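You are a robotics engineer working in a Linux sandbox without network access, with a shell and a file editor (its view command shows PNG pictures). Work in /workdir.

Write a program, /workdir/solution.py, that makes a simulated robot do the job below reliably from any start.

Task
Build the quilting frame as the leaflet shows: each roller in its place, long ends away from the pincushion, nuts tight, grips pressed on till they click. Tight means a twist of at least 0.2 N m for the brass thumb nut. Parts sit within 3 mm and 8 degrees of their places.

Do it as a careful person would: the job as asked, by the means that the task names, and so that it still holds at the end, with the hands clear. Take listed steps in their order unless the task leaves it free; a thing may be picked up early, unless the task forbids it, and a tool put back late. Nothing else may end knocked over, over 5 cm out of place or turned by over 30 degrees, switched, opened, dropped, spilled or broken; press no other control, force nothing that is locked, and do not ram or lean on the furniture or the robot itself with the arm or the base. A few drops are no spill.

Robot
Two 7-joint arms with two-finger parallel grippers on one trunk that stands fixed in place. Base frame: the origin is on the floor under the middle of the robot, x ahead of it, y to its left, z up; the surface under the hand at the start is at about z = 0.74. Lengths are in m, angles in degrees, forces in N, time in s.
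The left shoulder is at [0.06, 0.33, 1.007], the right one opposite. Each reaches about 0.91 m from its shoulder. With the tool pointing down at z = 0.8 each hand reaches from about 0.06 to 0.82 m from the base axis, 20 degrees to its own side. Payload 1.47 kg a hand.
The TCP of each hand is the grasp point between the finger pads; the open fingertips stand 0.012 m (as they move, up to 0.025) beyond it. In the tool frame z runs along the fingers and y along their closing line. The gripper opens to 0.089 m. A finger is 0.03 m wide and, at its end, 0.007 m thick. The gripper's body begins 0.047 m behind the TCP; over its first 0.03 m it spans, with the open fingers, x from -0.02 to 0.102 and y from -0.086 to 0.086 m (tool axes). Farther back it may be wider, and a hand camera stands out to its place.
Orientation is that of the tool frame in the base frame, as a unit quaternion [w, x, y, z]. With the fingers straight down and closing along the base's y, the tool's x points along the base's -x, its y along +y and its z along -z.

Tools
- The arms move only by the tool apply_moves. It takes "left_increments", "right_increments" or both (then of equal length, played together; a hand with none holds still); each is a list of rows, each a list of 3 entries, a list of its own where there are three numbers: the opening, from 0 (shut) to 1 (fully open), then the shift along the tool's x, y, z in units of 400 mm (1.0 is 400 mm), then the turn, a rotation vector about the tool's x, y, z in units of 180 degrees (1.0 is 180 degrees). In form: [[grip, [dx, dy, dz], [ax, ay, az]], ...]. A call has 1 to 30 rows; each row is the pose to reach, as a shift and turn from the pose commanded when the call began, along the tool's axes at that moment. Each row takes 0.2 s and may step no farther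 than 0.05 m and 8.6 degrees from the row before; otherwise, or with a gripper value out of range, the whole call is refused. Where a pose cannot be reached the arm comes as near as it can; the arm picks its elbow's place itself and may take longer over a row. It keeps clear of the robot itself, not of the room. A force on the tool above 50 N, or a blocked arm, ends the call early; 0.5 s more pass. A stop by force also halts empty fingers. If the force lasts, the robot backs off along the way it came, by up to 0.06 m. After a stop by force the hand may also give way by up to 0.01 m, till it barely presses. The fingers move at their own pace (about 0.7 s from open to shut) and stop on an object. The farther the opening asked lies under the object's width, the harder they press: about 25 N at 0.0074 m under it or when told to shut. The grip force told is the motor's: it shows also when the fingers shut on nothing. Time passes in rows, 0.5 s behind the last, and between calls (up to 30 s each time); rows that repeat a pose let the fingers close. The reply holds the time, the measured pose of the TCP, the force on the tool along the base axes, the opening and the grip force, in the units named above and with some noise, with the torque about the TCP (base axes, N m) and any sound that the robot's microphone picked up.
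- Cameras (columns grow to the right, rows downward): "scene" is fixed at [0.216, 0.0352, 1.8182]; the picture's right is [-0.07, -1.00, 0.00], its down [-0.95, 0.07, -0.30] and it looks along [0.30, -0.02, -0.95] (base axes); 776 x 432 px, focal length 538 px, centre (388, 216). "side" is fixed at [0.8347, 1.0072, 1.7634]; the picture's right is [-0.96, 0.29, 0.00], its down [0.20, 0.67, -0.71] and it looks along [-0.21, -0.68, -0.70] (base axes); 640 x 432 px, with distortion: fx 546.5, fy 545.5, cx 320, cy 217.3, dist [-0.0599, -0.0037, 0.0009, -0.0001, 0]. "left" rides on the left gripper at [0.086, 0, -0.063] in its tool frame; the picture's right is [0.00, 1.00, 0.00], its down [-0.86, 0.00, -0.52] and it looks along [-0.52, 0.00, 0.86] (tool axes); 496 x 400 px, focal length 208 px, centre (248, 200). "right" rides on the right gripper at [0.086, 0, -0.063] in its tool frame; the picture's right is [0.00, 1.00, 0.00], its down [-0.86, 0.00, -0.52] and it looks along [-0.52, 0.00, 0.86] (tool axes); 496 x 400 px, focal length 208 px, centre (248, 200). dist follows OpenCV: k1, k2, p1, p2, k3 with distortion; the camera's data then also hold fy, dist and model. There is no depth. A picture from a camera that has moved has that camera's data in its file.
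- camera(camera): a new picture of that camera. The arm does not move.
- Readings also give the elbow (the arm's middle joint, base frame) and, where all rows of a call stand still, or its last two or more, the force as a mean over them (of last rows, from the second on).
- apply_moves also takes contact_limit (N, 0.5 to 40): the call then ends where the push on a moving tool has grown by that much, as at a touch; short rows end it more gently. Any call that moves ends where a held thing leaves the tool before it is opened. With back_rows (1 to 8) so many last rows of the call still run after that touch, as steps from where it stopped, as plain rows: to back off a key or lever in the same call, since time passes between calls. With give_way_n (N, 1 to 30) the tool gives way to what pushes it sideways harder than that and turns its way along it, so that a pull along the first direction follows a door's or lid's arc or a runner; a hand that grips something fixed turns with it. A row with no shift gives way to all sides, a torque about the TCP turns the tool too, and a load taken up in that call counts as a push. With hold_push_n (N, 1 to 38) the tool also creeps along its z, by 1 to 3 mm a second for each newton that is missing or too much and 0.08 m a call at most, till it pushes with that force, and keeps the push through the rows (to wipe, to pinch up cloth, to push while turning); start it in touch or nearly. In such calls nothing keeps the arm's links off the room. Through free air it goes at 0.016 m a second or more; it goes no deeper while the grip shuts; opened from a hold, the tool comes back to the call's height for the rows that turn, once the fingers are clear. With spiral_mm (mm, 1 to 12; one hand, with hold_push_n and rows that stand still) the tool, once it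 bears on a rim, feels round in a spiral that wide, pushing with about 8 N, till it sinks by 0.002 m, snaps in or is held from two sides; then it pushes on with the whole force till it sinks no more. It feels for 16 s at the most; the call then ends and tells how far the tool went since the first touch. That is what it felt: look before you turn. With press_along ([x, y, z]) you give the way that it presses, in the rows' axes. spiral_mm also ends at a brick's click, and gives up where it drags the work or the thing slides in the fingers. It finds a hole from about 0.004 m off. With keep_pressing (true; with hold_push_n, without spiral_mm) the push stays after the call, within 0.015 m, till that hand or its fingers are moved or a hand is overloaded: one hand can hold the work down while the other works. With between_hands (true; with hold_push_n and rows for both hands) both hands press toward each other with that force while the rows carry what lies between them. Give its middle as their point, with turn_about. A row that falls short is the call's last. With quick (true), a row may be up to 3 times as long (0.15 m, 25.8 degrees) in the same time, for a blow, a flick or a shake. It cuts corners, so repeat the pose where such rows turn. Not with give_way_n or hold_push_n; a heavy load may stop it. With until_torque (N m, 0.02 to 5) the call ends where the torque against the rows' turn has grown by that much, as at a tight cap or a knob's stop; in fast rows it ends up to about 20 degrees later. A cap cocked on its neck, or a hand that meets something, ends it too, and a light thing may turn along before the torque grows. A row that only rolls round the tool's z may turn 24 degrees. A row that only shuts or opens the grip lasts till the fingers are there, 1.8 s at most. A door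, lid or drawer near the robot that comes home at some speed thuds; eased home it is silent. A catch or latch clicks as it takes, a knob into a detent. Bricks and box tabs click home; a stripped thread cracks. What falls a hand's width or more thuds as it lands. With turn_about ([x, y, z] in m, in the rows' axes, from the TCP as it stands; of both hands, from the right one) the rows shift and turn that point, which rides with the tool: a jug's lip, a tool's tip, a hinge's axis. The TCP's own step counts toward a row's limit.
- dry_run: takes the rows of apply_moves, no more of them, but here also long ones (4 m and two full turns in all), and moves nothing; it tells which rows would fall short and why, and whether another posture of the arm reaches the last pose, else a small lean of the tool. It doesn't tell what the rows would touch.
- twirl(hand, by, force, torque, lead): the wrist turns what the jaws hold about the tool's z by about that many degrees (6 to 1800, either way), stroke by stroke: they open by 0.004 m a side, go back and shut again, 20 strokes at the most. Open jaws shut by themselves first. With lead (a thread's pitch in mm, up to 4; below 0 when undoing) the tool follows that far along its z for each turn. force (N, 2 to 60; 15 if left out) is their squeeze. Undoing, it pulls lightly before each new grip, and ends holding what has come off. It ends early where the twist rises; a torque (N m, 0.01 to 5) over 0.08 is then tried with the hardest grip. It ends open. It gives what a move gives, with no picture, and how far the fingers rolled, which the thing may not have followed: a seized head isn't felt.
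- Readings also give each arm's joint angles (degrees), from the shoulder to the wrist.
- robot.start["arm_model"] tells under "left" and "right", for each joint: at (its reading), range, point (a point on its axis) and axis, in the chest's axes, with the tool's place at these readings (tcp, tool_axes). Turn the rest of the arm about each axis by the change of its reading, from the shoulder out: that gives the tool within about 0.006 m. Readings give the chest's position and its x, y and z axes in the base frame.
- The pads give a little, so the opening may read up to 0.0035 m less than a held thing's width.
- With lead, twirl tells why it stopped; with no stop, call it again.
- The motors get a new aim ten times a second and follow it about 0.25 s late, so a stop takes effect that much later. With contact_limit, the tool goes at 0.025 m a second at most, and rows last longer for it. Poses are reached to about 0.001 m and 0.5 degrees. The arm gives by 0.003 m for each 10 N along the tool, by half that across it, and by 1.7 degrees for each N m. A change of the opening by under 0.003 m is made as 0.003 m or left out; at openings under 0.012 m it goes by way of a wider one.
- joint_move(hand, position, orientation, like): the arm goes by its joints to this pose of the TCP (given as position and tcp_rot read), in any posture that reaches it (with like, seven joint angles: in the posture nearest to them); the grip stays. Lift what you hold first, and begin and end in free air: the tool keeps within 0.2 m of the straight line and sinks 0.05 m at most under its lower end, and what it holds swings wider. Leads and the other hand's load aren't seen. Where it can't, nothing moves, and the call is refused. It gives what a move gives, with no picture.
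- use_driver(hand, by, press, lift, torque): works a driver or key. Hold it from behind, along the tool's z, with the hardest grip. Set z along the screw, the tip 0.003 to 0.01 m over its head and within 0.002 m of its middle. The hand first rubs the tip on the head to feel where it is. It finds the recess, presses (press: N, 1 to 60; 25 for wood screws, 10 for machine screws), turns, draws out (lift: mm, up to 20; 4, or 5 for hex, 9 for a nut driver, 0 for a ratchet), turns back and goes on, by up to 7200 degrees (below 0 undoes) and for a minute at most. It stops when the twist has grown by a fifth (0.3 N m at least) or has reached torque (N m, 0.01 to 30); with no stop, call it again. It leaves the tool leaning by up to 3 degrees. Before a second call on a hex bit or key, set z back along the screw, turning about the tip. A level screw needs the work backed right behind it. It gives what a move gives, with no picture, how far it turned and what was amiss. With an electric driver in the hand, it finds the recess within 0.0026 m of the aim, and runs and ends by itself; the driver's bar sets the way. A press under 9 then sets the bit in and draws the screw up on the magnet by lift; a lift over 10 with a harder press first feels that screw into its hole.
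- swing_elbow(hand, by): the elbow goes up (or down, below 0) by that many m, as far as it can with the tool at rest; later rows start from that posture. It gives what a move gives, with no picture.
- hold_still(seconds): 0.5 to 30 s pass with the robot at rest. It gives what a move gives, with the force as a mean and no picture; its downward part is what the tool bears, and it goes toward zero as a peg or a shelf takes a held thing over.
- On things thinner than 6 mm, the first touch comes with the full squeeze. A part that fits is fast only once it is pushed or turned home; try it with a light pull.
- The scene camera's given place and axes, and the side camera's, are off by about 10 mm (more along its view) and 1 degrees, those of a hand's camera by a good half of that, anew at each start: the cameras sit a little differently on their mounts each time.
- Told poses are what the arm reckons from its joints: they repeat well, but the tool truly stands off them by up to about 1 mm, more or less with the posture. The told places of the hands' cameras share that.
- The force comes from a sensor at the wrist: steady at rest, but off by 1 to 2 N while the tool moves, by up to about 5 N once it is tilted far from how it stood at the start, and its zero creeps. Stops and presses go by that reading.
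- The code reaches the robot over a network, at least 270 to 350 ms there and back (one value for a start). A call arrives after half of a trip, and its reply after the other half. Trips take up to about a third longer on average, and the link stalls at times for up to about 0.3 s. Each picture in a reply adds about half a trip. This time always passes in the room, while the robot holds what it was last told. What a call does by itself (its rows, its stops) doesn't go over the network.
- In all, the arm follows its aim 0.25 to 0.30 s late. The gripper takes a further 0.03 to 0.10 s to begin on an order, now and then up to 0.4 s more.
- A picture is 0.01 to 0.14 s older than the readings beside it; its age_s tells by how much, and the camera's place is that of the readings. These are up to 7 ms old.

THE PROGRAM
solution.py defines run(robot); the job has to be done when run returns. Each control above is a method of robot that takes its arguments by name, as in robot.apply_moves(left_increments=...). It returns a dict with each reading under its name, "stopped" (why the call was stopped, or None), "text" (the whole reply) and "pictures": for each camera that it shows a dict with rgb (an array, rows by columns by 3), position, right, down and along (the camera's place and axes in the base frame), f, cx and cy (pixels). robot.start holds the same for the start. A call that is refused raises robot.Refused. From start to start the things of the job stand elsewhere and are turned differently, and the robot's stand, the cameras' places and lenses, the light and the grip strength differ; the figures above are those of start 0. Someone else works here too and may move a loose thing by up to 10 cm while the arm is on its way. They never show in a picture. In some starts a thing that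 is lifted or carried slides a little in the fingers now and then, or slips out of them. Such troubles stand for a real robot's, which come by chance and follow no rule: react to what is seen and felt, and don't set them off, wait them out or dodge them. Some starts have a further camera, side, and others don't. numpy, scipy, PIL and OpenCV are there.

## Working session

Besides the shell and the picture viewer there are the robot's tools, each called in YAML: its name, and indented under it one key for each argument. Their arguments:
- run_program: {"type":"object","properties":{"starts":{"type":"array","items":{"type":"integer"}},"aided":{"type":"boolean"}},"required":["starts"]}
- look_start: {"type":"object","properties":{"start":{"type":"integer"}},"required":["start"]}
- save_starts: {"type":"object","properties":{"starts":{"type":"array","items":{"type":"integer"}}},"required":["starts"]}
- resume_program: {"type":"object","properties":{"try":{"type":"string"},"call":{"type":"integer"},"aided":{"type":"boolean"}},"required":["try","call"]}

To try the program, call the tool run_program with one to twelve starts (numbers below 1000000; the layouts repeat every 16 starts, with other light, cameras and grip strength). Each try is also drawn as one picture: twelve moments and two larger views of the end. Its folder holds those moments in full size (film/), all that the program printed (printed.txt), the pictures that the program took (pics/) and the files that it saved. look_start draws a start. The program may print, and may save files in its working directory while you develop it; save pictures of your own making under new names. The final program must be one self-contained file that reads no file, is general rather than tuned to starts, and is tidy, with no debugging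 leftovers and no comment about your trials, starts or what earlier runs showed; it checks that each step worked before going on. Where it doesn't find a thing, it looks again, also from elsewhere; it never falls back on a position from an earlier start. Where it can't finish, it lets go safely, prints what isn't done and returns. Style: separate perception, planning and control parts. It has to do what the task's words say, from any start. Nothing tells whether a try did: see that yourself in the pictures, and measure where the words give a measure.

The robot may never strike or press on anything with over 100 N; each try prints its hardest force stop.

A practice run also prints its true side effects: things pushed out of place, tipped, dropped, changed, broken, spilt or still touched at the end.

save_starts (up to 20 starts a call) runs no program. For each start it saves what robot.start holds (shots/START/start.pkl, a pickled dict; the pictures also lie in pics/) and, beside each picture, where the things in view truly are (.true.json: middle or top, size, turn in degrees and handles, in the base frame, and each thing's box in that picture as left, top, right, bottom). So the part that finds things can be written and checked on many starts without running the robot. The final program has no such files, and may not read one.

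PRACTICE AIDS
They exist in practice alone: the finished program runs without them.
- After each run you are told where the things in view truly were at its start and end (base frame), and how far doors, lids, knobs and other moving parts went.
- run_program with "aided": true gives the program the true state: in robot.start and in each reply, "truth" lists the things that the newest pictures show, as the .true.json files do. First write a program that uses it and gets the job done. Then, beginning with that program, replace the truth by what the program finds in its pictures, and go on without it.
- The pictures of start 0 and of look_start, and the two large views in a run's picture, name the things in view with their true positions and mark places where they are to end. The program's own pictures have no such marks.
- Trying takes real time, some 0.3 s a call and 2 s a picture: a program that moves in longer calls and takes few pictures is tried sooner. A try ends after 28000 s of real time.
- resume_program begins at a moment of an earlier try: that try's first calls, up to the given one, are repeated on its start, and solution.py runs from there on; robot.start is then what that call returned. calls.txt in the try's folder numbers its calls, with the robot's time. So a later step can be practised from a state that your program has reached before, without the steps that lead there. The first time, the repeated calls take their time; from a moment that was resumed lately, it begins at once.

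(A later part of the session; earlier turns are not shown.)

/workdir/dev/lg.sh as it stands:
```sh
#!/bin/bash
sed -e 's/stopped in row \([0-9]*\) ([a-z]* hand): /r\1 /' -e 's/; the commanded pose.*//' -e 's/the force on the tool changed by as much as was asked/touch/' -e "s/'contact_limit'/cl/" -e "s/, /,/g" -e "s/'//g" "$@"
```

```bash
cd /workdir; sed -n 72,176p runs/021_start56/log.txt | dev/lg.sh | cut -c1-200
```

```text
STATE 38
CHOOSE leg [407.8,48.8,765.8] tilt0 s0.87 seat[140.0,78.2] right h15 t-0 c0.6 up0.0 > h60 t-0 c2.1 up12.5 
  #39 t=79.9 apply r 4  p=[479.3,119.0,920.4] o=27.6 g=0.0 F=[-0.1,-0.1,-0.6] T=[0.01,-0.02,0.0]   
  #40 t=81.7 apply r 2  p=[479.5,119.1,920.9] o=88.7 g=0.2 F=[-0.1,0.2,0.1] T=[-0.03,-0.02,-0.01]   
  #41 t=83.4 joint r   p=[407.3,48.7,940.5] o=88.7 g=0.0 F=[-0.1,-0.1,0.0] T=[0.0,-0.01,0.01]   [40,10,8,110,-1,60,33]
  #42 camera right
  #43 t=86.4 apply r 7  p=[404.6,46.9,837.3] o=88.7 g=0.1 F=[-0.3,0.2,0.1] T=[-0.04,-0.04,0.0]   
  #44 camera right
  EXAM leg at [407.8,48.8,765.8] -> leg [408.2,49.4,765.7] tilt0 s0.81 TRUTH-mine [-4.2,-1.4,0.3] tilt 0 yaw 106.0 
  #45 t=89.0 apply r 3  p=[404.6,49.1,837.4] o=38.0 g=0.1 F=[-0.2,0.0,0.0] T=[0.0,-0.03,0.01]   
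  #46 t=91.8 apply r 9 {cl: 4} p=[405.0,48.2,792.1] o=38.0 g=0.2 F=[0.0,0.0,-0.2] T=[0.01,0.0,0.0]   
  #47 t=93.3 apply r 2  p=[405.1,48.3,792.3] o=22.0 g=27.5 F=[0.0,-0.3,0.0] T=[0.05,0.0,0.01]   
  #48 t=95.6 apply r 7  p=[404.6,48.5,942.2] o=22.0 g=28.0 F=[0.5,0.0,-0.1] T=[0.0,0.07,0.0]   
 TOOK leg [408.2,49.4,765.7] tilt0 s0.87 place h60 t0 c2.1 up12.5 
  #49 t=98.2 joint r   p=[641.1,-100.5,939.2] o=22.0 g=27.6 F=[0.0,-0.1,-0.3] T=[0.01,0.0,0.0]   [18,32,5,78,-3,70,-37]
  #50 t=100.9 apply r 9 {cl: 4} p=[629.9,-119.7,921.1] o=22.0 g=27.8 F=[0.4,-0.2,0.1] T=[0.04,0.06,0.01]   
  #51 camera right
 HELD shift [-0.2,-0.1,-0.0] turn [ 0. -0.  0.] 
 AIM [640.4,-96.6,811.0] base [560.9,42.7] -89.55 seat-base [0.0,-0.0,0.0] 
  #52 t=103.0 apply r 3  p=[638.3,-100.3,920.9] o=22.0 g=27.5 F=[0.1,-0.1,0.2] T=[0.02,0.02,0.0]   
  #53 t=104.1 apply r 1 {cl: 3} p=[638.2,-100.1,919.7] o=22.0 g=27.1 F=[-0.1,-0.2,-0.1] T=[0.03,-0.01,0.0]   
  #54 t=106.6 apply r 12 {cl: 2.5} p=[638.7,-99.8,914.2] o=22.0 g=27.8 F=[0.3,0.1,0.2] T=[0.0,0.02,0.0] STOP r8 touch
  #55 t=109.0 apply r 13 {cl: 2.5} p=[638.0,-100.7,913.9] o=22.0 g=28.1 F=[-0.5,-0.4,0.5] T=[0.07,0.0,0.01] STOP r8 touch
  #56 t=111.4 apply r 12 {cl: 2.5} p=[639.0,-99.0,914.3] o=22.0 g=28.1 F=[0.2,-0.3,0.3] T=[0.06,0.0,0.0] STOP r7 touch
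  #57 t=113.8 apply r 13 {cl: 2.5} p=[638.5,-96.7,914.3] o=22.0 g=28.2 F=[-0.1,-0.1,0.5] T=[0.02,-0.04,0.0] STOP r8 touch
  #58 t=116.2 apply r 13 {cl: 2.5} p=[640.3,-98.6,914.2] o=22.0 g=27.2 F=[0.5,-0.2,0.5] T=[0.06,0.06,-0.01] STOP r8 touch
  #59 t=118.6 apply r 13 {cl: 2.5} p=[638.3,-99.8,914.3] o=22.0 g=27.7 F=[0.0,0.0,0.5] T=[0.02,-0.02,0.0] STOP r8 touch
  #60 t=121.0 apply r 13 {cl: 2.5} p=[641.0,-95.7,914.4] o=22.0 g=27.9 F=[0.0,-0.4,0.3] T=[0.05,0.02,0.0] STOP r8 touch
  #61 t=123.4 apply r 13 {cl: 2.5} p=[638.2,-98.4,914.3] o=22.0 g=27.8 F=[0.1,-0.3,0.4] T=[0.06,0.01,0.01] STOP r8 touch
  #62 t=125.9 apply r 13 {cl: 2.5} p=[640.0,-99.3,914.2] o=22.0 g=27.9 F=[0.1,-0.1,0.4] T=[0.03,-0.01,0.01] STOP r8 touch
  #63 t=128.3 apply r 13 {cl: 2.5} p=[639.1,-96.3,914.3] o=22.0 g=27.7 F=[0.0,-0.2,0.3] T=[0.05,-0.02,-0.01] STOP r8 touch
  #64 t=130.7 apply r 13 {cl: 2.5} p=[641.2,-97.4,914.4] o=22.0 g=28.0 F=[0.1,0.1,0.6] T=[0.01,-0.02,0.01] STOP r8 touch
  #65 t=133.2 apply r 13 {cl: 2.5} p=[637.2,-99.2,913.5] o=22.0 g=27.8 F=[-0.4,-0.4,0.5] T=[0.03,0.01,0.01] STOP r8 touch
  #66 t=135.6 apply r 12 {cl: 2.5} p=[639.7,-100.4,914.3] o=22.0 g=27.9 F=[-0.1,0.0,0.6] T=[0.0,0.02,0.01] STOP r8 touch
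  #67 t=138.0 apply r 13 {cl: 2.5} p=[639.7,-94.9,914.4] o=22.0 g=27.6 F=[0.3,-0.2,0.7] T=[0.04,0.02,0.01] STOP r8 touch
  #68 t=140.4 apply r 13 {cl: 2.5} p=[641.8,-96.7,914.2] o=22.0 g=27.9 F=[-0.2,-0.1,0.4] T=[0.03,-0.04,0.0] STOP r8 touch
  #69 t=142.8 apply r 13 {cl: 2.5} p=[637.6,-100.8,913.6] o=22.0 g=27.8 F=[-0.4,-0.3,0.5] T=[0.07,-0.02,0.0] STOP r7 touch
  #70 t=145.2 apply r 12 {cl: 2.5} p=[641.2,-94.3,914.6] o=22.0 g=27.6 F=[-0.3,0.0,0.4] T=[0.0,-0.07,0.01] STOP r7 touch
  #71 t=147.7 apply r 13 {cl: 2.5} p=[637.1,-100.3,912.9] o=22.0 g=27.7 F=[-0.3,0.0,0.2] T=[-0.04,0.01,0.0] STOP r8 touch
  #72 t=149.8 apply r 12 {cl: 2.5} p=[639.0,-101.9,914.3] o=22.0 g=28.0 F=[0.0,-0.2,0.5] T=[0.04,-0.03,0.0] STOP r6 touch
  #73 t=152.3 apply r 13 {cl: 2.5} p=[640.3,-94.0,914.4] o=22.0 g=28.0 F=[-0.3,-0.3,0.7] T=[0.0,0.0,0.0] STOP r8 touch
  #74 t=154.7 apply r 13 {cl: 2.5} p=[642.4,-95.2,914.3] o=22.0 g=27.8 F=[-0.1,-0.2,0.5] T=[0.05,-0.04,0.0] STOP r8 touch
  #75 t=157.0 apply r 13 {cl: 2.5} p=[637.8,-96.4,914.3] o=22.0 g=27.8 F=[-0.2,0.0,0.3] T=[0.0,-0.01,0.0] STOP r7 touch
  #76 t=159.4 apply r 13 {cl: 2.5} p=[642.1,-99.3,914.4] o=22.0 g=28.2 F=[-0.1,0.0,0.5] T=[0.01,-0.02,0.0] STOP r8 touch
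  #77 t=161.8 apply r 13 {cl: 2.5} p=[637.0,-97.4,914.3] o=22.0 g=27.8 F=[-0.4,-0.1,0.9] T=[0.03,-0.06,0.0] STOP r8 touch
  #78 t=164.3 apply r 13 {cl: 2.5} p=[641.3,-100.4,914.3] o=22.0 g=27.6 F=[0.2,-0.3,0.4] T=[0.06,0.01,-0.01] STOP r8 touch
  #79 t=166.7 apply r 13 {cl: 2.5} p=[638.1,-95.4,914.4] o=22.0 g=28.0 F=[-0.1,-0.1,0.5] T=[0.03,-0.04,0.0] STOP r8 touch
  #80 t=169.1 apply r 13 {cl: 2.5} p=[642.0,-98.0,914.3] o=22.0 g=27.9 F=[0.0,-0.4,0.4] T=[0.06,-0.01,0.0] STOP r8 touch
  #81 t=171.5 apply r 13 {cl: 2.5} p=[636.5,-101.6,913.0] o=22.0 g=28.0 F=[-0.5,-0.3,0.3] T=[0.09,-0.05,0.0] STOP r7 touch
  #82 t=174.0 apply r 12 {cl: 2.5} p=[642.2,-93.8,914.2] o=22.0 g=28.3 F=[-0.4,0.1,0.3] T=[-0.02,-0.05,0.0] STOP r7 touch
  #83 t=176.3 apply r 13 {cl: 2.5} p=[637.4,-97.5,914.3] o=22.0 g=27.7 F=[-0.5,0.0,0.3] T=[-0.01,-0.04,0.0] STOP r7 touch
  #84 t=178.7 apply r 13 {cl: 2.5} p=[641.5,-100.0,914.3] o=22.0 g=27.8 F=[-0.1,0.0,1.1] T=[0.02,-0.06,0.0] STOP r8 touch
  #85 t=181.2 apply r 13 {cl: 2.5} p=[639.9,-93.2,914.2] o=22.0 g=27.6 F=[-0.2,0.0,0.5] T=[0.01,-0.07,0.01] STOP r8 touch
  #86 t=183.5 apply r 13 {cl: 2.5} p=[643.5,-95.8,914.2] o=22.0 g=28.0 F=[-0.1,-0.3,0.5] T=[0.03,0.01,-0.01] STOP r7 touch
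  #87 t=185.2 apply r 4  p=[643.6,-95.9,929.4] o=22.0 g=28.0 F=[-0.3,-0.2,0.0] T=[0.03,-0.04,0.0]   
PRINT Setback: the leg does not go on.
  #88 t=186.7 apply r 3  p=[643.6,-96.5,935.0] o=22.0 g=28.1 F=[-0.1,-0.3,0.0] T=[0.05,-0.02,0.0]   
  #89 t=187.8 apply r 1 {cl: 5} p=[643.6,-95.6,939.9] o=22.0 g=28.2 F=[-0.2,-0.1,0.1] T=[0.01,-0.04,0.0]   
  #90 t=189.9 joint r   p=[640.3,-96.4,939.8] o=22.0 g=27.5 F=[-0.3,0.0,0.0] T=[0.01,-0.04,-0.01]   [17,32,6,77,-4,71,-82]
  #91 t=192.6 apply r 9 {cl: 4} p=[646.4,-117.9,920.6] o=22.0 g=27.6 F=[-0.3,-0.3,-0.1] T=[0.05,-0.04,-0.01]   
  #92 camera right
 HELD shift [-1.2,0.1,4.0] turn [-0. -0. -0.] 
 AIM [640.1,-95.0,814.9] base [563.2,43.7] -90.34 seat-base [-0.1,0.5,-0.0] 
  #93 t=194.5 apply r 2  p=[640.8,-98.6,921.1] o=22.0 g=28.1 F=[-0.2,0.1,-0.2] T=[0.0,-0.03,0.0]   
  #94 t=195.6 apply r 1 {cl: 3} p=[640.5,-98.9,923.8] o=22.0 g=27.8 F=[-0.3,-0.1,-0.1] T=[0.02,-0.04,0.0]   
  #95 t=198.6 apply r 12 {cl: 2.5} p=[640.8,-98.8,914.3] o=22.0 g=27.8 F=[-0.1,-0.1,0.6] T=[0.02,-0.06,0.0] STOP r11 touch
  #96 t=201.0 apply r 10 {cl: 2.5} p=[640.9,-100.2,914.2] o=22.0 g=28.3 F=[-0.4,-0.2,0.4] T=[0.02,-0.05,-0.01] STOP r8 touch
  #97 t=203.3 apply r 10 {cl: 2.5} p=[640.6,-97.5,914.3] o=22.0 g=28.3 F=[-0.2,-0.2,0.5] T=[0.01,0.02,0.0] STOP r7 touch
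  #98 t=205.8 apply r 10 {cl: 2.5} p=[638.6,-96.6,914.4] o=22.0 g=28.3 F=[-0.1,-0.4,0.2] T=[0.06,-0.05,0.0] STOP r8 touch
  #99 t=208.3 apply r 10 {cl: 2.5} p=[641.2,-96.5,914.4] o=22.0 g=27.9 F=[-0.2,-0.1,0.3] T=[0.02,-0.06,0.0] STOP r8 touch
  #100 t=210.8 apply r 10 {cl: 2.5} p=[640.8,-98.5,914.3] o=22.0 g=27.5 F=[0.1,-0.1,0.7] T=[0.04,-0.02,0.0] STOP r8 touch
  #101 t=213.1 apply r 10 {cl: 2.5} p=[639.2,-94.1,914.2] o=22.0 g=28.0 F=[-0.1,-0.2,0.1] T=[0.05,-0.03,0.0] STOP r7 touch
  #102 t=215.6 apply r 10 {cl: 2.5} p=[639.4,-98.1,914.2] o=22.0 g=27.7 F=[0.0,0.1,0.4] T=[-0.01,-0.04,-0.01] STOP r8 touch
  #103 t=218.2 apply r 10 {cl: 2.5} p=[641.6,-97.5,914.2] o=22.0 g=28.3 F=[0.1,0.2,0.5] T=[-0.03,-0.03,-0.01] STOP r8 touch
  #104 t=220.6 apply r 10 {cl: 2.5} p=[638.5,-95.6,914.3] o=22.0 g=28.1 F=[-0.2,0.2,0.7] T=[-0.02,-0.07,0.01] STOP r8 touch
  #105 t=223.1 apply r 10 {cl: 2.5} p=[640.6,-95.1,914.2] o=22.0 g=28.3 F=[-0.2,-0.2,0.4] T=[0.04,-0.07,0.0] STOP r8 touch
  #106 t=225.7 apply r 10 {cl: 2.5} p=[639.4,-98.9,914.4] o=22.0 g=28.0 F=[-0.2,0.4,0.3] T=[-0.04,-0.05,-0.01] STOP r8 touch
  #107 t=228.2 apply r 10 {cl: 2.5} p=[641.3,-98.5,914.4] o=22.0 g=27.9 F=[0.0,0.1,0.6] T=[0.02,-0.04,0.01] STOP r8 touch
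  #108 t=230.7 apply r 10 {cl: 2.5} p=[637.8,-94.5,914.3] o=22.0 g=27.7 F=[-0.3,-0.1,0.4] T=[0.01,-0.04,-0.01] STOP r8 touch
  #109 t=233.2 apply r 10 {cl: 2.5} p=[640.7,-93.4,914.2] o=22.0 g=27.5 F=[-0.5,0.1,0.4] T=[0.0,-0.09,0.0] STOP r8 touch
  #110 t=235.6 apply r 10 {cl: 2.5} p=[640.7,-100.2,914.4] o=22.0 g=27.8 F=[-0.1,0.0,0.7] T=[0.02,-0.04,-0.01] STOP r7 touch
  #111 t=238.1 apply r 10 {cl: 2.5} p=[638.8,-92.9,914.3] o=22.0 g=28.5 F=[0.1,0.0,0.9] T=[0.01,-0.02,0.0] STOP r7 touch
  #112 t=240.7 apply r 10 {cl: 2.5} p=[639.9,-100.5,914.2] o=22.0 g=27.9 F=[-0.1,0.1,0.5] T=[0.01,-0.03,0.0] STOP r8 touch
  #113 t=243.0 apply r 10 {cl: 2.5} p=[642.0,-99.1,914.4] o=22.0 g=27.7 F=[0.0,0.0,0.5] T=[0.01,-0.02,0.0] STOP r7 touch
  #114 t=245.6 apply r 10 {cl: 2.5} p=[637.7,-92.9,914.2] o=22.0 g=27.8 F=[0.1,-0.1,0.6] T=[0.01,-0.01,-0.01] STOP r8 touch
  #115 t=248.1 apply r 10 {cl: 2.5} p=[640.3,-92.7,914.2] o=22.0 g=27.7 F=[-0.2,0.0,0.7] T=[0.0,-0.07,-0.01] STOP r8 touch
  #116 t=250.7 apply r 10 {cl: 2.5} p=[637.7,-97.4,914.5] o=22.0 g=28.2 F=[-0.1,0.3,0.4] T=[-0.01,-0.03,0.0] STOP r8 touch
  #117 t=253.2 apply r 10 {cl: 2.5} p=[642.1,-96.2,914.3] o=22.0 g=27.6 F=[-0.2,0.0,0.6] T=[0.02,-0.04,0.0] STOP r8 touch
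  #118 t=255.7 apply r 10 {cl: 2.5} p=[638.1,-98.2,914.3] o=22.0 g=27.4 F=[-0.2,0.0,0.5] T=[0.01,-0.06,0.0] STOP r8 touch
  #119 t=258.1 apply r 10 {cl: 2.5} p=[642.7,-97.0,914.1] o=22.0 g=27.7 F=[-0.5,0.2,0.9] T=[-0.05,-0.03,0.0] STOP r7 touch
  #120 t=260.5 apply r 10 {cl: 2.5} p=[637.3,-95.6,914.2] o=22.0 g=28.5 F=[-0.3,0.1,0.8] T=[0.01,-0.07,0.0] STOP r8 touch
  #121 t=263.1 apply r 10 {cl: 2.5} p=[641.8,-94.6,914.2] o=22.0 g=27.8 F=[-0.3,0.4,0.7] T=[-0.04,-0.08,-0.01] STOP r8 touch
  #122 t=265.7 apply r 10 {cl: 2.5} p=[641.1,-101.1,914.3] o=22.0 g=27.7 F=[-0.3,0.0,0.6] T=[0.02,-0.08,0.0] STOP r8 touch
  #123 t=268.4 apply r 10 {cl: 2.5} p=[639.2,-91.6,914.3] o=22.0 g=27.7 F=[-0.6,0.1,0.6] T=[-0.04,-0.04,0.0] STOP r9 touch
  #124 t=270.9 apply r 10 {cl: 2.5} p=[638.4,-99.3,914.3] o=22.0 g=28.0 F=[-0.2,0.1,0.9] T=[0.0,-0.04,0.0] STOP r8 touch
  #125 t=273.4 apply r 10 {cl: 2.5} p=[643.3,-98.2,914.2] o=22.0 g=28.1 F=[0.1,0.1,0.4] T=[0.01,-0.01,0.0] STOP r8 touch
  #126 t=276.1 apply r 10 {cl: 2.5} p=[637.1,-94.6,914.1] o=22.0 g=28.6 F=[-0.5,0.0,0.7] T=[0.01,-0.1,0.0] STOP r8 touch
  #127 t=278.6 apply r 10 {cl: 2.5} p=[641.7,-93.4,914.2] o=22.0 g=27.8 F=[-0.1,0.2,0.6] T=[-0.01,-0.04,0.0] STOP r8 touch
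  #128 t=280.4 apply r 4  p=[641.4,-93.6,929.3] o=22.0 g=27.6 F=[-0.2,0.3,0.1] T=[-0.04,-0.03,0.0]   
PRINT Setback: the leg does not go on.
  #129 t=281.9 apply r 3  p=[641.2,-93.8,935.3] o=22.0 g=28.0 F=[-0.3,-0.2,-0.1] T=[0.03,-0.04,-0.01]   
  #130 t=283.2 apply r 2 {cl: 5} p=[641.7,-93.9,943.7] o=22.0 g=27.9 F=[-0.4,-0.3,-0.2] T=[0.05,-0.06,-0.01]   
PRINT Setback: the leg has to be taken anew.
PUT AWAY right leg
  #131 t=286.8 joint r   p=[430.6,-132.0,944.4] o=22.0 g=28.0 F=[-0.3,0.1,0.0] T=[-0.01,-0.04,-0.01]   [24,-9,4,130,0,57,28]
```

```bash
cd /workdir; for s in 53 54; do n=$(grep -n "pincushion does not" runs/021_start$s/log.txt | cut -d: -f1); sed -n $((n-28)),$((n+22))p runs/021_start$s/log.txt | dev/lg.sh | cut -c1-190; echo ======; done
```

```text
  #709 t=1421.6 apply l 2  p=[415.5,-47.4,776.9] o=39.7 g=27.7 F=[-0.5,1.0,-0.1] T=[-0.12,-0.11,0.0]   
  #710 t=1424.0 apply l 7  p=[415.4,-46.4,926.0] o=39.7 g=27.7 F=[-0.6,0.6,-0.6] T=[-0.08,-0.11,-0.01]   
 TOOK pincushion [414.4,-47.3,770.2] tilt0 s0.86 place h92 t-0 c0.6 up0.0 
  #711 t=1429.0 joint l   p=[557.8,230.6,926.1] o=39.7 g=27.8 F=[-0.4,0.4,-0.7] T=[-0.04,-0.1,0.0]   [21,10,-10,112,2,58,101]
  #712 t=1431.3 apply l 7 {cl: 4} p=[557.4,231.0,907.1] o=39.7 g=27.5 F=[-0.6,0.7,-0.5] T=[-0.09,-0.12,0.0]   
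  #713 camera left
 HELD shift [-0.2,0.0,-0.0] turn [-0. -0.  0.] 
 AIM [556.4,229.6,796.9] base [560.3,98.9] -88.47 seat-base [-0.4,0.5,0.0] 
  #714 t=1433.1 apply l 1  p=[558.1,229.2,907.2] o=39.7 g=27.6 F=[-0.6,0.6,-0.2] T=[-0.07,-0.12,0.0]   
  #715 t=1437.9 apply l 20 {cl: 4} p=[557.6,229.5,817.2] o=39.7 g=28.1 F=[-0.3,0.6,-0.6] T=[-0.08,-0.07,0.0]   
  #716 camera left
 HELD shift [-0.1,0.0,-0.0] turn [-0.  0.  0.] 
 AIM [556.7,229.3,796.9] base [560.7,98.9] -88.24 seat-base [0.0,0.1,-0.0] 
  #717 t=1440.1 apply l 3 {cl: 3} p=[557.7,229.7,806.5] o=39.7 g=27.8 F=[-0.5,0.5,-0.6] T=[-0.05,-0.1,0.0]   
  #718 t=1442.2 apply l 7 {cl: 2.5} p=[558.2,229.4,801.5] o=39.7 g=27.7 F=[-0.7,0.6,-0.4] T=[-0.08,-0.1,0.01] STOP r6 touch
  #719 t=1444.2 apply l 7 {cl: 2.5} p=[558.5,226.9,802.9] o=39.7 g=27.9 F=[-1.0,1.6,-0.1] T=[-0.14,-0.1,0.0] STOP r6 touch
  #720 t=1446.3 apply l 8 {cl: 2.5} p=[557.7,231.7,803.6] o=39.7 g=27.8 F=[-0.1,0.6,-0.1] T=[-0.09,-0.09,0.0] STOP r6 touch
  #721 t=1448.8 apply l 8 {cl: 2.5} p=[556.4,228.7,800.9] o=39.7 g=27.7 F=[2.6,-0.1,-1.9] T=[-0.12,-0.2,0.0] STOP r8 touch
  #722 t=1450.9 apply l 6 {cl: 2.5} p=[560.7,229.3,803.8] o=39.7 g=27.7 F=[-0.9,0.6,0.0] T=[-0.1,-0.13,0.0] STOP r6 touch
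  #723 t=1453.3 apply l 8 {cl: 2.5} p=[556.3,227.8,802.6] o=39.7 g=27.7 F=[0.4,2.0,0.1] T=[-0.06,-0.18,-0.01] STOP r8 touch
  #724 t=1455.4 apply l 8 {cl: 2.5} p=[560.3,226.9,803.8] o=39.7 g=27.7 F=[-0.7,0.6,-0.1] T=[-0.07,-0.1,0.0] STOP r6 touch
  #725 t=1457.7 apply l 8 {cl: 2.5} p=[555.5,231.7,803.6] o=39.7 g=27.5 F=[-0.2,0.7,-0.3] T=[-0.1,-0.06,0.01] STOP r7 touch
  #726 t=1459.8 apply l 8 {cl: 2.5} p=[560.5,231.6,803.7] o=39.7 g=28.1 F=[-0.8,1.0,0.4] T=[-0.13,-0.11,0.0] STOP r7 touch
  #727 t=1462.1 apply l 8 {cl: 2.5} p=[558.1,224.3,803.8] o=39.7 g=27.9 F=[-0.3,0.9,-0.1] T=[-0.13,-0.09,0.0] STOP r6 touch
  #728 t=1464.5 apply l 8 {cl: 2.5} p=[557.8,234.7,803.8] o=39.7 g=27.7 F=[-0.4,0.7,-0.2] T=[-0.09,-0.09,0.0] STOP r7 touch
  #729 t=1466.9 apply l 8 {cl: 2.5} p=[555.5,224.1,803.9] o=39.7 g=27.5 F=[-0.5,0.7,-0.3] T=[-0.11,-0.14,0.0] STOP r7 touch
  #730 t=1469.0 apply l 8 {cl: 2.5} p=[560.5,224.8,803.9] o=39.7 g=28.6 F=[-0.8,0.7,0.1] T=[-0.09,-0.13,0.0] STOP r7 touch
  #731 t=1470.7 apply l 4  p=[560.3,225.1,818.8] o=39.7 g=27.8 F=[-0.3,0.6,-0.6] T=[-0.07,-0.07,0.0]   
PRINT Setback: the pincushion does not go on.
  #732 t=1472.1 apply l 3  p=[561.0,224.5,825.1] o=39.7 g=27.9 F=[-0.6,0.9,-0.5] T=[-0.11,-0.11,0.0]   
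  #733 t=1477.2 apply l 21 {cl: 5} p=[560.2,224.5,926.0] o=39.7 g=27.6 F=[-0.7,0.8,-0.7] T=[-0.1,-0.12,-0.01]   
  #734 t=1478.3 joint l   p=[556.4,228.8,925.8] o=39.7 g=28.0 F=[-0.5,0.8,-0.4] T=[-0.1,-0.1,0.0]   [17,9,-6,113,1,58,102]
  #735 t=1480.5 apply l 7 {cl: 4} p=[556.7,229.3,907.0] o=39.7 g=28.0 F=[-0.6,0.7,-0.5] T=[-0.09,-0.12,0.0]   
  #736 camera left
 HELD shift [-0.1,-0.0,-0.0] turn [ 0. -0.  0.] 
 AIM [556.5,229.8,796.9] base [560.4,98.8] -88.46 seat-base [-0.4,0.5,0.0] 
  #737 t=1482.3 apply l 1  p=[556.9,230.3,907.0] o=39.7 g=28.1 F=[-0.3,0.5,-0.6] T=[-0.05,-0.08,0.01]   
  #738 t=1487.2 apply l 20 {cl: 4} p=[557.5,229.7,817.2] o=39.7 g=27.5 F=[-0.6,0.5,-0.5] T=[-0.05,-0.12,0.0]   
  #739 camera left
 HELD shift [-0.0,0.0,-0.0] turn [ 0. -0. -0.] 
 AIM [556.5,229.3,796.9] base [560.6,98.7] -88.26 seat-base [-0.1,0.3,-0.0] 
  #740 t=1489.3 apply l 3 {cl: 3} p=[556.7,229.9,806.9] o=39.7 g=27.9 F=[-0.4,0.6,-0.5] T=[-0.07,-0.08,0.01]   
  #741 t=1491.6 apply l 7 {cl: 2.5} p=[557.8,229.6,798.2] o=39.7 g=28.2 F=[-0.5,0.6,-0.3] T=[-0.08,-0.1,0.0]   
 FELT offset(tool) [0.0,0.0,0.0] n=741 
  #742 t=1492.6 apply l 1 {cl: 4} p=[557.9,229.5,798.1] o=39.7 g=27.4 F=[-1.2,0.8,2.3] T=[-0.1,-0.09,0.0]   
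  #743 t=1494.1 apply l 2  p=[557.4,229.3,796.6] o=46.4 g=0.0 F=[-0.5,0.6,-0.3] T=[-0.07,-0.09,0.0]   
  #744 t=1496.1 apply l 6  p=[557.4,229.5,826.5] o=46.4 g=0.1 F=[-0.4,0.8,-0.3] T=[-0.1,-0.07,0.0]   
  #745 camera left
 HEIGHT pincushion 0.7 TRUTH-mine [0.4,2.3,0.4] tilt 0 yaw 150.0 
  #746 t=1498.7 apply l 5  p=[556.8,230.1,918.9] o=46.4 g=0.1 F=[-0.6,0.5,-0.3] T=[-0.06,-0.12,0.0]   
  #747 t=1500.4 apply l 2  p=[557.1,230.1,918.8] o=88.8 g=0.0 F=[-0.5,0.5,-0.4] T=[-0.06,-0.09,0.0]   
======
  #765 t=1576.4 apply l 2  p=[407.1,-32.3,776.1] o=39.7 g=27.8 F=[0.7,1.1,-1.0] T=[-0.14,0.1,0.0]   
  #766 t=1578.7 apply l 7  p=[407.1,-31.7,925.8] o=39.7 g=27.7 F=[0.6,1.1,-1.6] T=[-0.14,0.08,-0.02]   
 TOOK pincushion [408.0,-32.4,770.0] tilt0 s0.83 place h92 t-0 c0.6 up0.0 
  #767 t=1583.1 joint l   p=[556.1,280.5,925.6] o=39.7 g=28.2 F=[0.7,1.1,-1.2] T=[-0.14,0.1,-0.01]   [18,8,-13,115,2,58,95]
  #768 t=1585.5 apply l 7 {cl: 4} p=[556.4,280.4,906.9] o=39.7 g=27.9 F=[0.7,1.0,-1.5] T=[-0.13,0.1,0.01]   
  #769 camera left
 HELD shift [-0.5,0.0,-0.0] turn [-0. -0.  0.] 
 AIM [559.0,279.5,796.9] base [561.7,149.3] -88.42 seat-base [0.9,-0.3,0.0] 
  #770 t=1587.5 apply l 1  p=[557.7,279.8,906.9] o=39.7 g=27.9 F=[0.7,1.0,-1.6] T=[-0.13,0.09,0.0]   
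  #771 t=1592.3 apply l 20 {cl: 4} p=[557.4,280.2,816.8] o=39.7 g=27.5 F=[0.7,1.1,-1.3] T=[-0.13,0.09,0.0]   
  #772 camera left
 HELD shift [-0.2,0.0,-0.0] turn [-0. -0.  0.] 
 AIM [558.1,279.9,796.9] base [561.3,149.1] -88.58 seat-base [0.1,0.2,-0.0] 
  #773 t=1594.7 apply l 3 {cl: 3} p=[557.0,280.3,806.4] o=39.7 g=27.8 F=[0.6,1.0,-1.3] T=[-0.12,0.09,-0.01]   
  #774 t=1597.1 apply l 7 {cl: 2.5} p=[556.9,280.3,801.0] o=39.7 g=28.0 F=[0.3,1.1,-1.4] T=[-0.18,0.08,-0.01] STOP r7 touch
  #775 t=1599.2 apply l 7 {cl: 2.5} p=[556.9,277.2,802.1] o=39.7 g=27.5 F=[0.3,1.8,-1.1] T=[-0.14,0.08,-0.01] STOP r6 touch
  #776 t=1601.3 apply l 7 {cl: 2.5} p=[557.3,282.5,803.1] o=39.7 g=27.6 F=[0.9,0.8,-0.8] T=[-0.1,0.09,0.0] STOP r6 touch
  #777 t=1603.9 apply l 8 {cl: 2.5} p=[555.3,279.4,801.5] o=39.7 g=28.1 F=[1.7,1.0,-0.9] T=[-0.14,0.07,0.0] STOP r8 touch
  #778 t=1606.0 apply l 7 {cl: 2.5} p=[559.6,280.1,803.1] o=39.7 g=28.3 F=[0.5,1.0,-1.0] T=[-0.12,0.09,0.0] STOP r6 touch
  #779 t=1608.5 apply l 9 {cl: 2.5} p=[555.8,277.9,801.6] o=39.7 g=27.2 F=[1.3,1.9,-0.7] T=[-0.12,0.09,0.0] STOP r8 touch
  #780 t=1610.6 apply l 7 {cl: 2.5} p=[560.5,277.6,803.0] o=39.7 g=27.8 F=[0.5,0.9,-0.8] T=[-0.11,0.08,0.0] STOP r6 touch
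  #781 t=1613.0 apply l 8 {cl: 2.5} p=[555.4,282.8,803.4] o=39.7 g=27.4 F=[0.7,1.0,-0.7] T=[-0.12,0.1,-0.01] STOP r7 touch
  #782 t=1615.2 apply l 8 {cl: 2.5} p=[560.6,282.4,802.9] o=39.7 g=28.5 F=[0.7,1.0,-0.5] T=[-0.13,0.12,0.0] STOP r7 touch
  #783 t=1617.7 apply l 8 {cl: 2.5} p=[558.1,274.7,803.1] o=39.7 g=28.3 F=[0.8,1.2,-0.7] T=[-0.15,0.1,0.0] STOP r7 touch
  #784 t=1620.1 apply l 8 {cl: 2.5} p=[557.8,285.3,803.0] o=39.7 g=27.6 F=[0.7,0.7,-0.7] T=[-0.1,0.1,0.0] STOP r7 touch
  #785 t=1622.4 apply l 8 {cl: 2.5} p=[555.5,274.9,802.9] o=39.7 g=27.6 F=[0.5,1.0,-0.8] T=[-0.11,0.12,-0.01] STOP r6 touch
  #786 t=1624.7 apply l 8 {cl: 2.5} p=[561.1,274.8,803.0] o=39.7 g=27.9 F=[0.3,0.9,-0.7] T=[-0.11,0.06,0.0] STOP r7 touch
  #787 t=1626.4 apply l 4  p=[560.9,275.1,817.9] o=39.7 g=27.5 F=[0.6,1.0,-1.5] T=[-0.12,0.08,-0.02]   
PRINT Setback: the pincushion does not go on.
  #788 t=1627.9 apply l 3  p=[560.6,275.1,823.7] o=39.7 g=27.7 F=[0.7,1.1,-1.4] T=[-0.15,0.1,-0.01]   
  #789 t=1633.0 apply l 21 {cl: 5} p=[560.8,274.8,925.9] o=39.7 g=27.6 F=[0.8,0.9,-1.3] T=[-0.1,0.1,0.0]   
  #790 t=1634.2 joint l   p=[558.2,279.5,925.8] o=39.7 g=28.2 F=[0.5,0.7,-1.2] T=[-0.08,0.09,-0.01]   [16,8,-10,114,2,58,96]
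  #791 t=1636.5 apply l 7 {cl: 4} p=[558.0,279.6,906.2] o=39.7 g=27.8 F=[0.5,0.7,-1.4] T=[-0.07,0.07,0.01]   
  #792 camera left
 HELD shift [-0.2,0.0,-0.0] turn [-0. -0.  0.] 
 AIM [558.1,279.0,796.9] base [561.7,149.4] -88.42 seat-base [0.0,-1.2,0.0] 
  #793 t=1638.4 apply l 1  p=[556.3,278.9,906.2] o=39.7 g=28.1 F=[0.4,0.9,-1.3] T=[-0.1,0.06,0.01]   
  #794 t=1643.4 apply l 20 {cl: 4} p=[556.4,278.9,817.6] o=39.7 g=28.1 F=[0.6,1.0,-1.5] T=[-0.12,0.07,0.0]   
  #795 camera left
 HELD shift [-0.1,0.0,-0.0] turn [-0. -0.  0.] 
 AIM [557.8,280.2,796.8] base [561.5,149.1] -88.55 seat-base [-0.3,0.2,-0.0] 
  #796 t=1645.7 apply l 3 {cl: 3} p=[555.7,280.5,806.4] o=39.7 g=28.3 F=[0.5,0.7,-1.3] T=[-0.09,0.07,0.0]   
  #797 t=1648.0 apply l 7 {cl: 2.5} p=[556.5,280.0,798.0] o=39.7 g=27.9 F=[0.6,0.7,-1.3] T=[-0.1,0.07,0.0]   
 FELT offset(tool) [0.0,0.0,0.0] n=797 
  #798 t=1649.2 apply l 1 {cl: 4} p=[556.8,280.1,797.2] o=39.7 g=27.9 F=[1.3,0.3,0.4] T=[-0.12,0.01,0.01]   
  #799 t=1650.7 apply l 2  p=[556.2,280.6,796.8] o=46.4 g=0.1 F=[0.4,0.9,-1.1] T=[-0.12,0.05,0.0]   
  #800 t=1652.8 apply l 6  p=[556.3,280.7,826.3] o=46.4 g=0.0 F=[0.7,0.9,-1.2] T=[-0.1,0.1,-0.01]   
  #801 camera left
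 HEIGHT pincushion 0.0 TRUTH-mine [-2.1,0.9,0.4] tilt 0 yaw -166.0 
  #802 t=1655.7 apply l 5  p=[556.4,280.7,918.7] o=46.4 g=0.0 F=[0.2,0.8,-0.8] T=[-0.09,0.04,0.0]   
  #803 t=1657.4 apply l 2  p=[556.6,280.8,918.7] o=88.8 g=0.1 F=[0.4,0.9,-1.3] T=[-0.11,0.06,0.0]   
======
```

```bash
cd /workdir; cat dev/trace.py; cat dev/proxy.py; cat dev/felt2.py
```

```text
import traceback as _tb
_ROBOT = []
def _d(v): return f"h{heading(np.cross(v.tool[:3,1],-Z)):.0f} t{tilt_of(v.tool):.0f} c{v.cost:.1f} up{v.raised*1000:.1f}"
def _mm(p): return (np.asarray(p) * 1000).round(1).tolist()
def _truth(name, near):
    c = [t for t in (_ROBOT[0].truth or []) if name in t['name']]
    if not c: return ''
    t = min(c, key=lambda t: norm(np.array(t['centre']) - near))
    return f" TRUTH-mine {_mm(np.array(t['centre']) - near)} tilt {t.get('tilt')} yaw {t.get('yaw')}"
def _wrap(cls, name, after=None, before=None):
    f = getattr(cls, name) if cls else globals()[name]
    def g(*a, **k):
        if before: log(before(*a, **k))
        t0 = _tm.process_time()
        r = f(*a, **k)
        if after: log(after(r, *a, **k), f'cpu{_tm.process_time() - t0:.1f}' if _tm.process_time() - t0 > 1.5 else '')
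        return r
    setattr(cls, name, g) if cls else globals().__setitem__(name, g)
def _part(p): return f"{p.kind.name}{_roll(p.kind) or ''} {_mm(p.middle())} tilt{angle_between(p.pose[:3,2],Z):.0f} s{p.score:.2f}"
_JOB = []
def _roll(k): return round(norm(turn_vector(k.fallen[1][:3, :3]))) if k.fallen else 0
def _save():
    b = _JOB[0]; n = _ROBOT[0].n; arms = b.crew.arms
    _pk.dump(dict(mat=b.scene.mat, base=b.scene.base, rack=b.scene.rack, mounts={a.side: a.mount for a in arms}, homes={a.side: a.home for a in arms},
                  filled=[(i, j) for i, seats in enumerate(b.steps) for j, s in enumerate(seats) if s in b.scene.filled], tight=[b.steps[4].index(s) for s in b.tight],
                  loose=[(KINDS.index(p.kind.upright), p.pose, p.score, _roll(p.kind)) for p in b.scene.loose], arm_model=_ROBOT[0].start['arm_model']), open(f's{n:04d}.pkl', 'wb'))
    return f'STATE {n}'
_wrap(Job, 'build', before=lambda b: _JOB.append(b) or 'BUILD')
_wrap(Scout, 'survey', lambda r, b: f"SURVEY base {_mm(b.scene.base[:3,3])} {heading(b.scene.base[:3,0]):.1f} missing { {k.name: b.scene.missing(k) for k in KINDS if b.scene.missing(k)} }")
_wrap(None, 'plan_next', lambda r, *a: 'CHOOSE None' if r is None else f"CHOOSE {_part(r.part)} {'seat' + str(_mm(r.goal.seat.pose[:2,3])) if r.goal.seat else 'RELAY'} {r.arm.side} {_d(r.pick)} > {_d(r.place)}", lambda *a: _save())
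_wrap(Porter, 'take', lambda r, b, tr: f" TOOK {_part(tr.part)} place {_d(r)}")
_wrap(Fitter, 'aim', lambda r, b, arm, seat: f" AIM {_mm(r[:3,3])} base {_mm(b.scene.base[:2,3])} {heading(b.scene.base[:3,0]):.2f} seat-base {_mm(carry(r @ arm.held.pose, arm.held.kind.middle) - carry(b.scene.base @ seat.pose, arm.held.kind.middle))}")
_wrap(None, 'held_pose', lambda r, view, held: f" HELD shift {_mm(carry(r, held.kind.middle) - carry(held.pose, held.kind.middle))} turn {turn_vector(r[:3,:3] @ held.pose[:3,:3].T).round(1)}")
_wrap(Fitter, 'feel_in', lambda r, arm, tool, *a: f" FELT offset(tool) {_mm(tool[:3,:3].T @ (r[:3,3] - tool[:3,3]))} n={_ROBOT[0].n}")
Fitter.feel_in = staticmethod(Fitter.feel_in)
_wrap(Scene, 'height_over_seat', lambda r, sc, view, seat: f" HEIGHT {seat.kind.name} {None if r is None else round(r * 1000, 1)}" + _truth(seat.kind.name.split()[-1], carry(sc.base @ seat.pose, seat.kind.shape.middle())))
_wrap(None, 'locate_nut', lambda r, views, guess, hs: f" NUT {_mm(r)} {'(not seen)' if r is guess else ''}" + _truth('nut', r + 0.0075 * Z))
_wrap(None, 'plan_strokes', lambda r, *a: f"STROKES {r and (r.arm.side, r.tilt, int(r.first), int(r.last))}", lambda *a: _save())
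_wrap(NutRunner, 'run', lambda r, b: f" TIGHT" + _truth('nut', b.nut + 0.0075 * Z))
_wrap(Examination, 'best', lambda r, e, yaw, known=None: f"  EXAM {e.kind.name} at {_mm(e.point)} -> {r and _part(r)}" + (_truth(e.kind.name.split()[-1], r.middle()) if r else ''))
_wrap(Porter, 'hand_over', before=lambda b, arm, g: f"HANDOVER {arm.side} {_mm(g.tool[:3,3])} c{g.cost:.1f}")
_wrap(Porter, 'put_away', before=lambda b, arm: f"PUT AWAY {arm.side} {arm.held.kind.name}")
_wrap(Crew, 'look_at', before=lambda b, point, *a, **k: f" LOOK {_mm(point)}")
_print = print
def print(*a, **k):
    log('PRINT', *a) if 'file' not in k else None
    _print(*a, **k)
_run = run
def run(robot):
    _ROBOT.append(Proxy(robot))
    try:
        if 'arm_model' not in robot.start: return _resume(_ROBOT[0])
        _run(_ROBOT[0])
    except Exception:
        log(_tb.format_exc()); _print(_tb.format_exc()[-600:])
    log('END cpu', _tm.process_time())
def _resume(robot):
    cfg = open('/workdir/dev/resume.txt').read().split()
    S = _pk.load(open(cfg[0], 'rb')); robot.n = int(cfg[0][-8:-4])
    robot.start = dict(robot.start, arm_model=S['arm_model'])
    if 'left_position' not in robot.start: robot.start = dict(robot.hold_still(seconds=0.5), arm_model=S['arm_model'])
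    def survey(scout):
        b = _JOB[0]; sc = b.scene; sc.mat, sc.base, sc.rack = S['mat'], S['base'], S['rack']
        sc.filled = [b.steps[i][j] for i, j in S['filled']]; sc.loose = [Part(fallen_over(KINDS[k], r), p, s) for k, p, s, r in S['loose']]
        b.tight = [b.steps[4][j] for j in S['tight']]
        for a in b.crew.arms: a.mount, a.home, a.asked_opening = S['mounts'][a.side], S['homes'][a.side], a.opening
    Scout.survey = survey
    exec(' '.join(cfg[1:]), globals())
    _run(robot)
    log('END cpu', _tm.process_time())


# ---------------------------------------------------------------- dev only
import pickle as _pk, time as _tm, os as _os
np.set_printoptions(precision=4, suppress=True, linewidth=170)
_LOG = []
def log(*a):
    if not _LOG: _LOG.append(open('log.txt', 'w'))
    print(*a, file=_LOG[0], flush=True)
class Proxy:
    def __init__(s, r):
        s.r = r; s.start = r.start; s.Refused = r.Refused; s.n = 0; s.t = 0; s.truth = r.start.get('truth'); s.verbose = True; s.openings = {k: r.start.get(k + '_opening') for k in ('left', 'right')}
    def __getattr__(s, name):
        f = getattr(s.r, name)
        def call(**k):
            s.n += 1
            try: d = f(**k)
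            except s.Refused as e:
                log(f'  #{s.n} {name} REFUSED {e}', np.round(k.get('like', [])).tolist(), np.round(k.get('position', []), 3).tolist()); raise
            if name == 'camera':
                P = d['pictures'][k['camera']]
                _pk.dump(dict({a: (np.asarray(b) if a == 'rgb' else b) for a, b in dict(P).items()}, truth=d.get('truth'), opening=s.openings.get(k['camera'])), open(f'p{s.n:04d}_{k["camera"]}.pkl', 'wb'))
                s.truth = d.get('truth')
                if s.verbose: log(f'  #{s.n} camera {k["camera"]}', *[l for l in d['text'].split('\n') if 'sound' in l or 'click' in l or 'thud' in l])
            elif name != 'dry_run':
                sides = [k['hand']] if 'hand' in k else [x for x in ('left', 'right') if x + '_increments' in k] or ['left', 'right']
                s.t = d['t']
                for x in ('left', 'right'): s.openings[x] = d[x + '_opening']
                extra = ' | '.join(l for l in d['text'].split('\n') if not l.startswith(('truth', ' ', '{', '[', 't:', 'left_', 'right_', 'chest', 'stopped', 'left joints allow', 'right joints allow')))[:400]
                opts = {a: (round(b, 3) if isinstance(b, float) else b) for a, b in k.items() if 'increments' not in a and a not in ('hand', 'position', 'orientation', 'like', 'press_along', 'turn_about')}
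                for x in sides:
                    log(f'  #{s.n} t={d["t"]:.1f} {name[:5]} {x[0]} {len(k.get(x + "_increments", [])) or ""} {opts or ""} p={(np.array(d[x + "_position"]) * 1000).round(1).tolist()} o={d[x + "_opening"] * 1000:.1f} g={d[x + "_grasp_force"]} F={d[x + "_ft_force"]} T={d[x + "_torque"]}', 'STOP ' + str(d['stopped']) if d['stopped'] else '', extra, np.round(d[x + '_joint angles']).astype(int).tolist() if name == 'joint_move' else '')
            return d
        return call
import glob,re,sys,collections
import numpy as np
np.set_printoptions(precision=2,suppress=True,linewidth=170)
D=collections.defaultdict(list)
for f in sorted(sum([glob.glob(f'/workdir/runs/{r}_*/log.txt') for r in sys.argv[1:]],[])):
    kind=None; held=[]
    for l in open(f):
        m=re.match(r' TOOK (\D+?)\d* \[.*place h(\S+) t(\S+)',l)
        if m: kind=m.group(1).split()[-1]; held=[]; t=float(m.group(3))
        if l.startswith(' HELD'): held.append(eval(re.search(r'shift (\[.*?\])',l).group(1)))
        if l.startswith(' AIM'): sb=eval(re.search(r'seat-base (\[.*?\])',l).group(1))
        if l.startswith(' FELT'):
            t_=np.radians(t); e=np.array([np.cos(t_),0,-np.sin(t_)]) if kind!='grip' else np.array([np.sin(t_),0,-np.cos(t_)])
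            if kind!='grip': e=np.array([np.cos(t_),0,np.sin(t_)])
            s=np.sum(held,0); fe=np.array(eval(re.search(r'\[.*?\]',l).group(0)))
            D[kind].append((s@e,fe@e,s[1],fe[1],int(f.split('/')[-2].split('start')[1])))
for k,v in D.items():
    v=np.array(v); A=np.c_[np.ones(len(v)),v[:,0]]; c=np.linalg.lstsq(A,v[:,1],rcond=None)[0]
    print(k,len(v),'shift mean/std',v[:,0].mean().round(2),v[:,0].std().round(2),'felt',v[:,1].mean().round(2),v[:,1].std().round(2),'felt-shift',(v[:,1]-v[:,0]).mean().round(2),(v[:,1]-v[:,0]).std().round(2),'regr',c,'| y felt',v[:,3].mean().round(2),v[:,3].std().round(2))
for k in ('leg','nut','grip'):
    print(k,' '.join(f'{int(s)%1000}:{a:.1f}/{b:.1f}' for a,b,_,_,s in D[k]))
```

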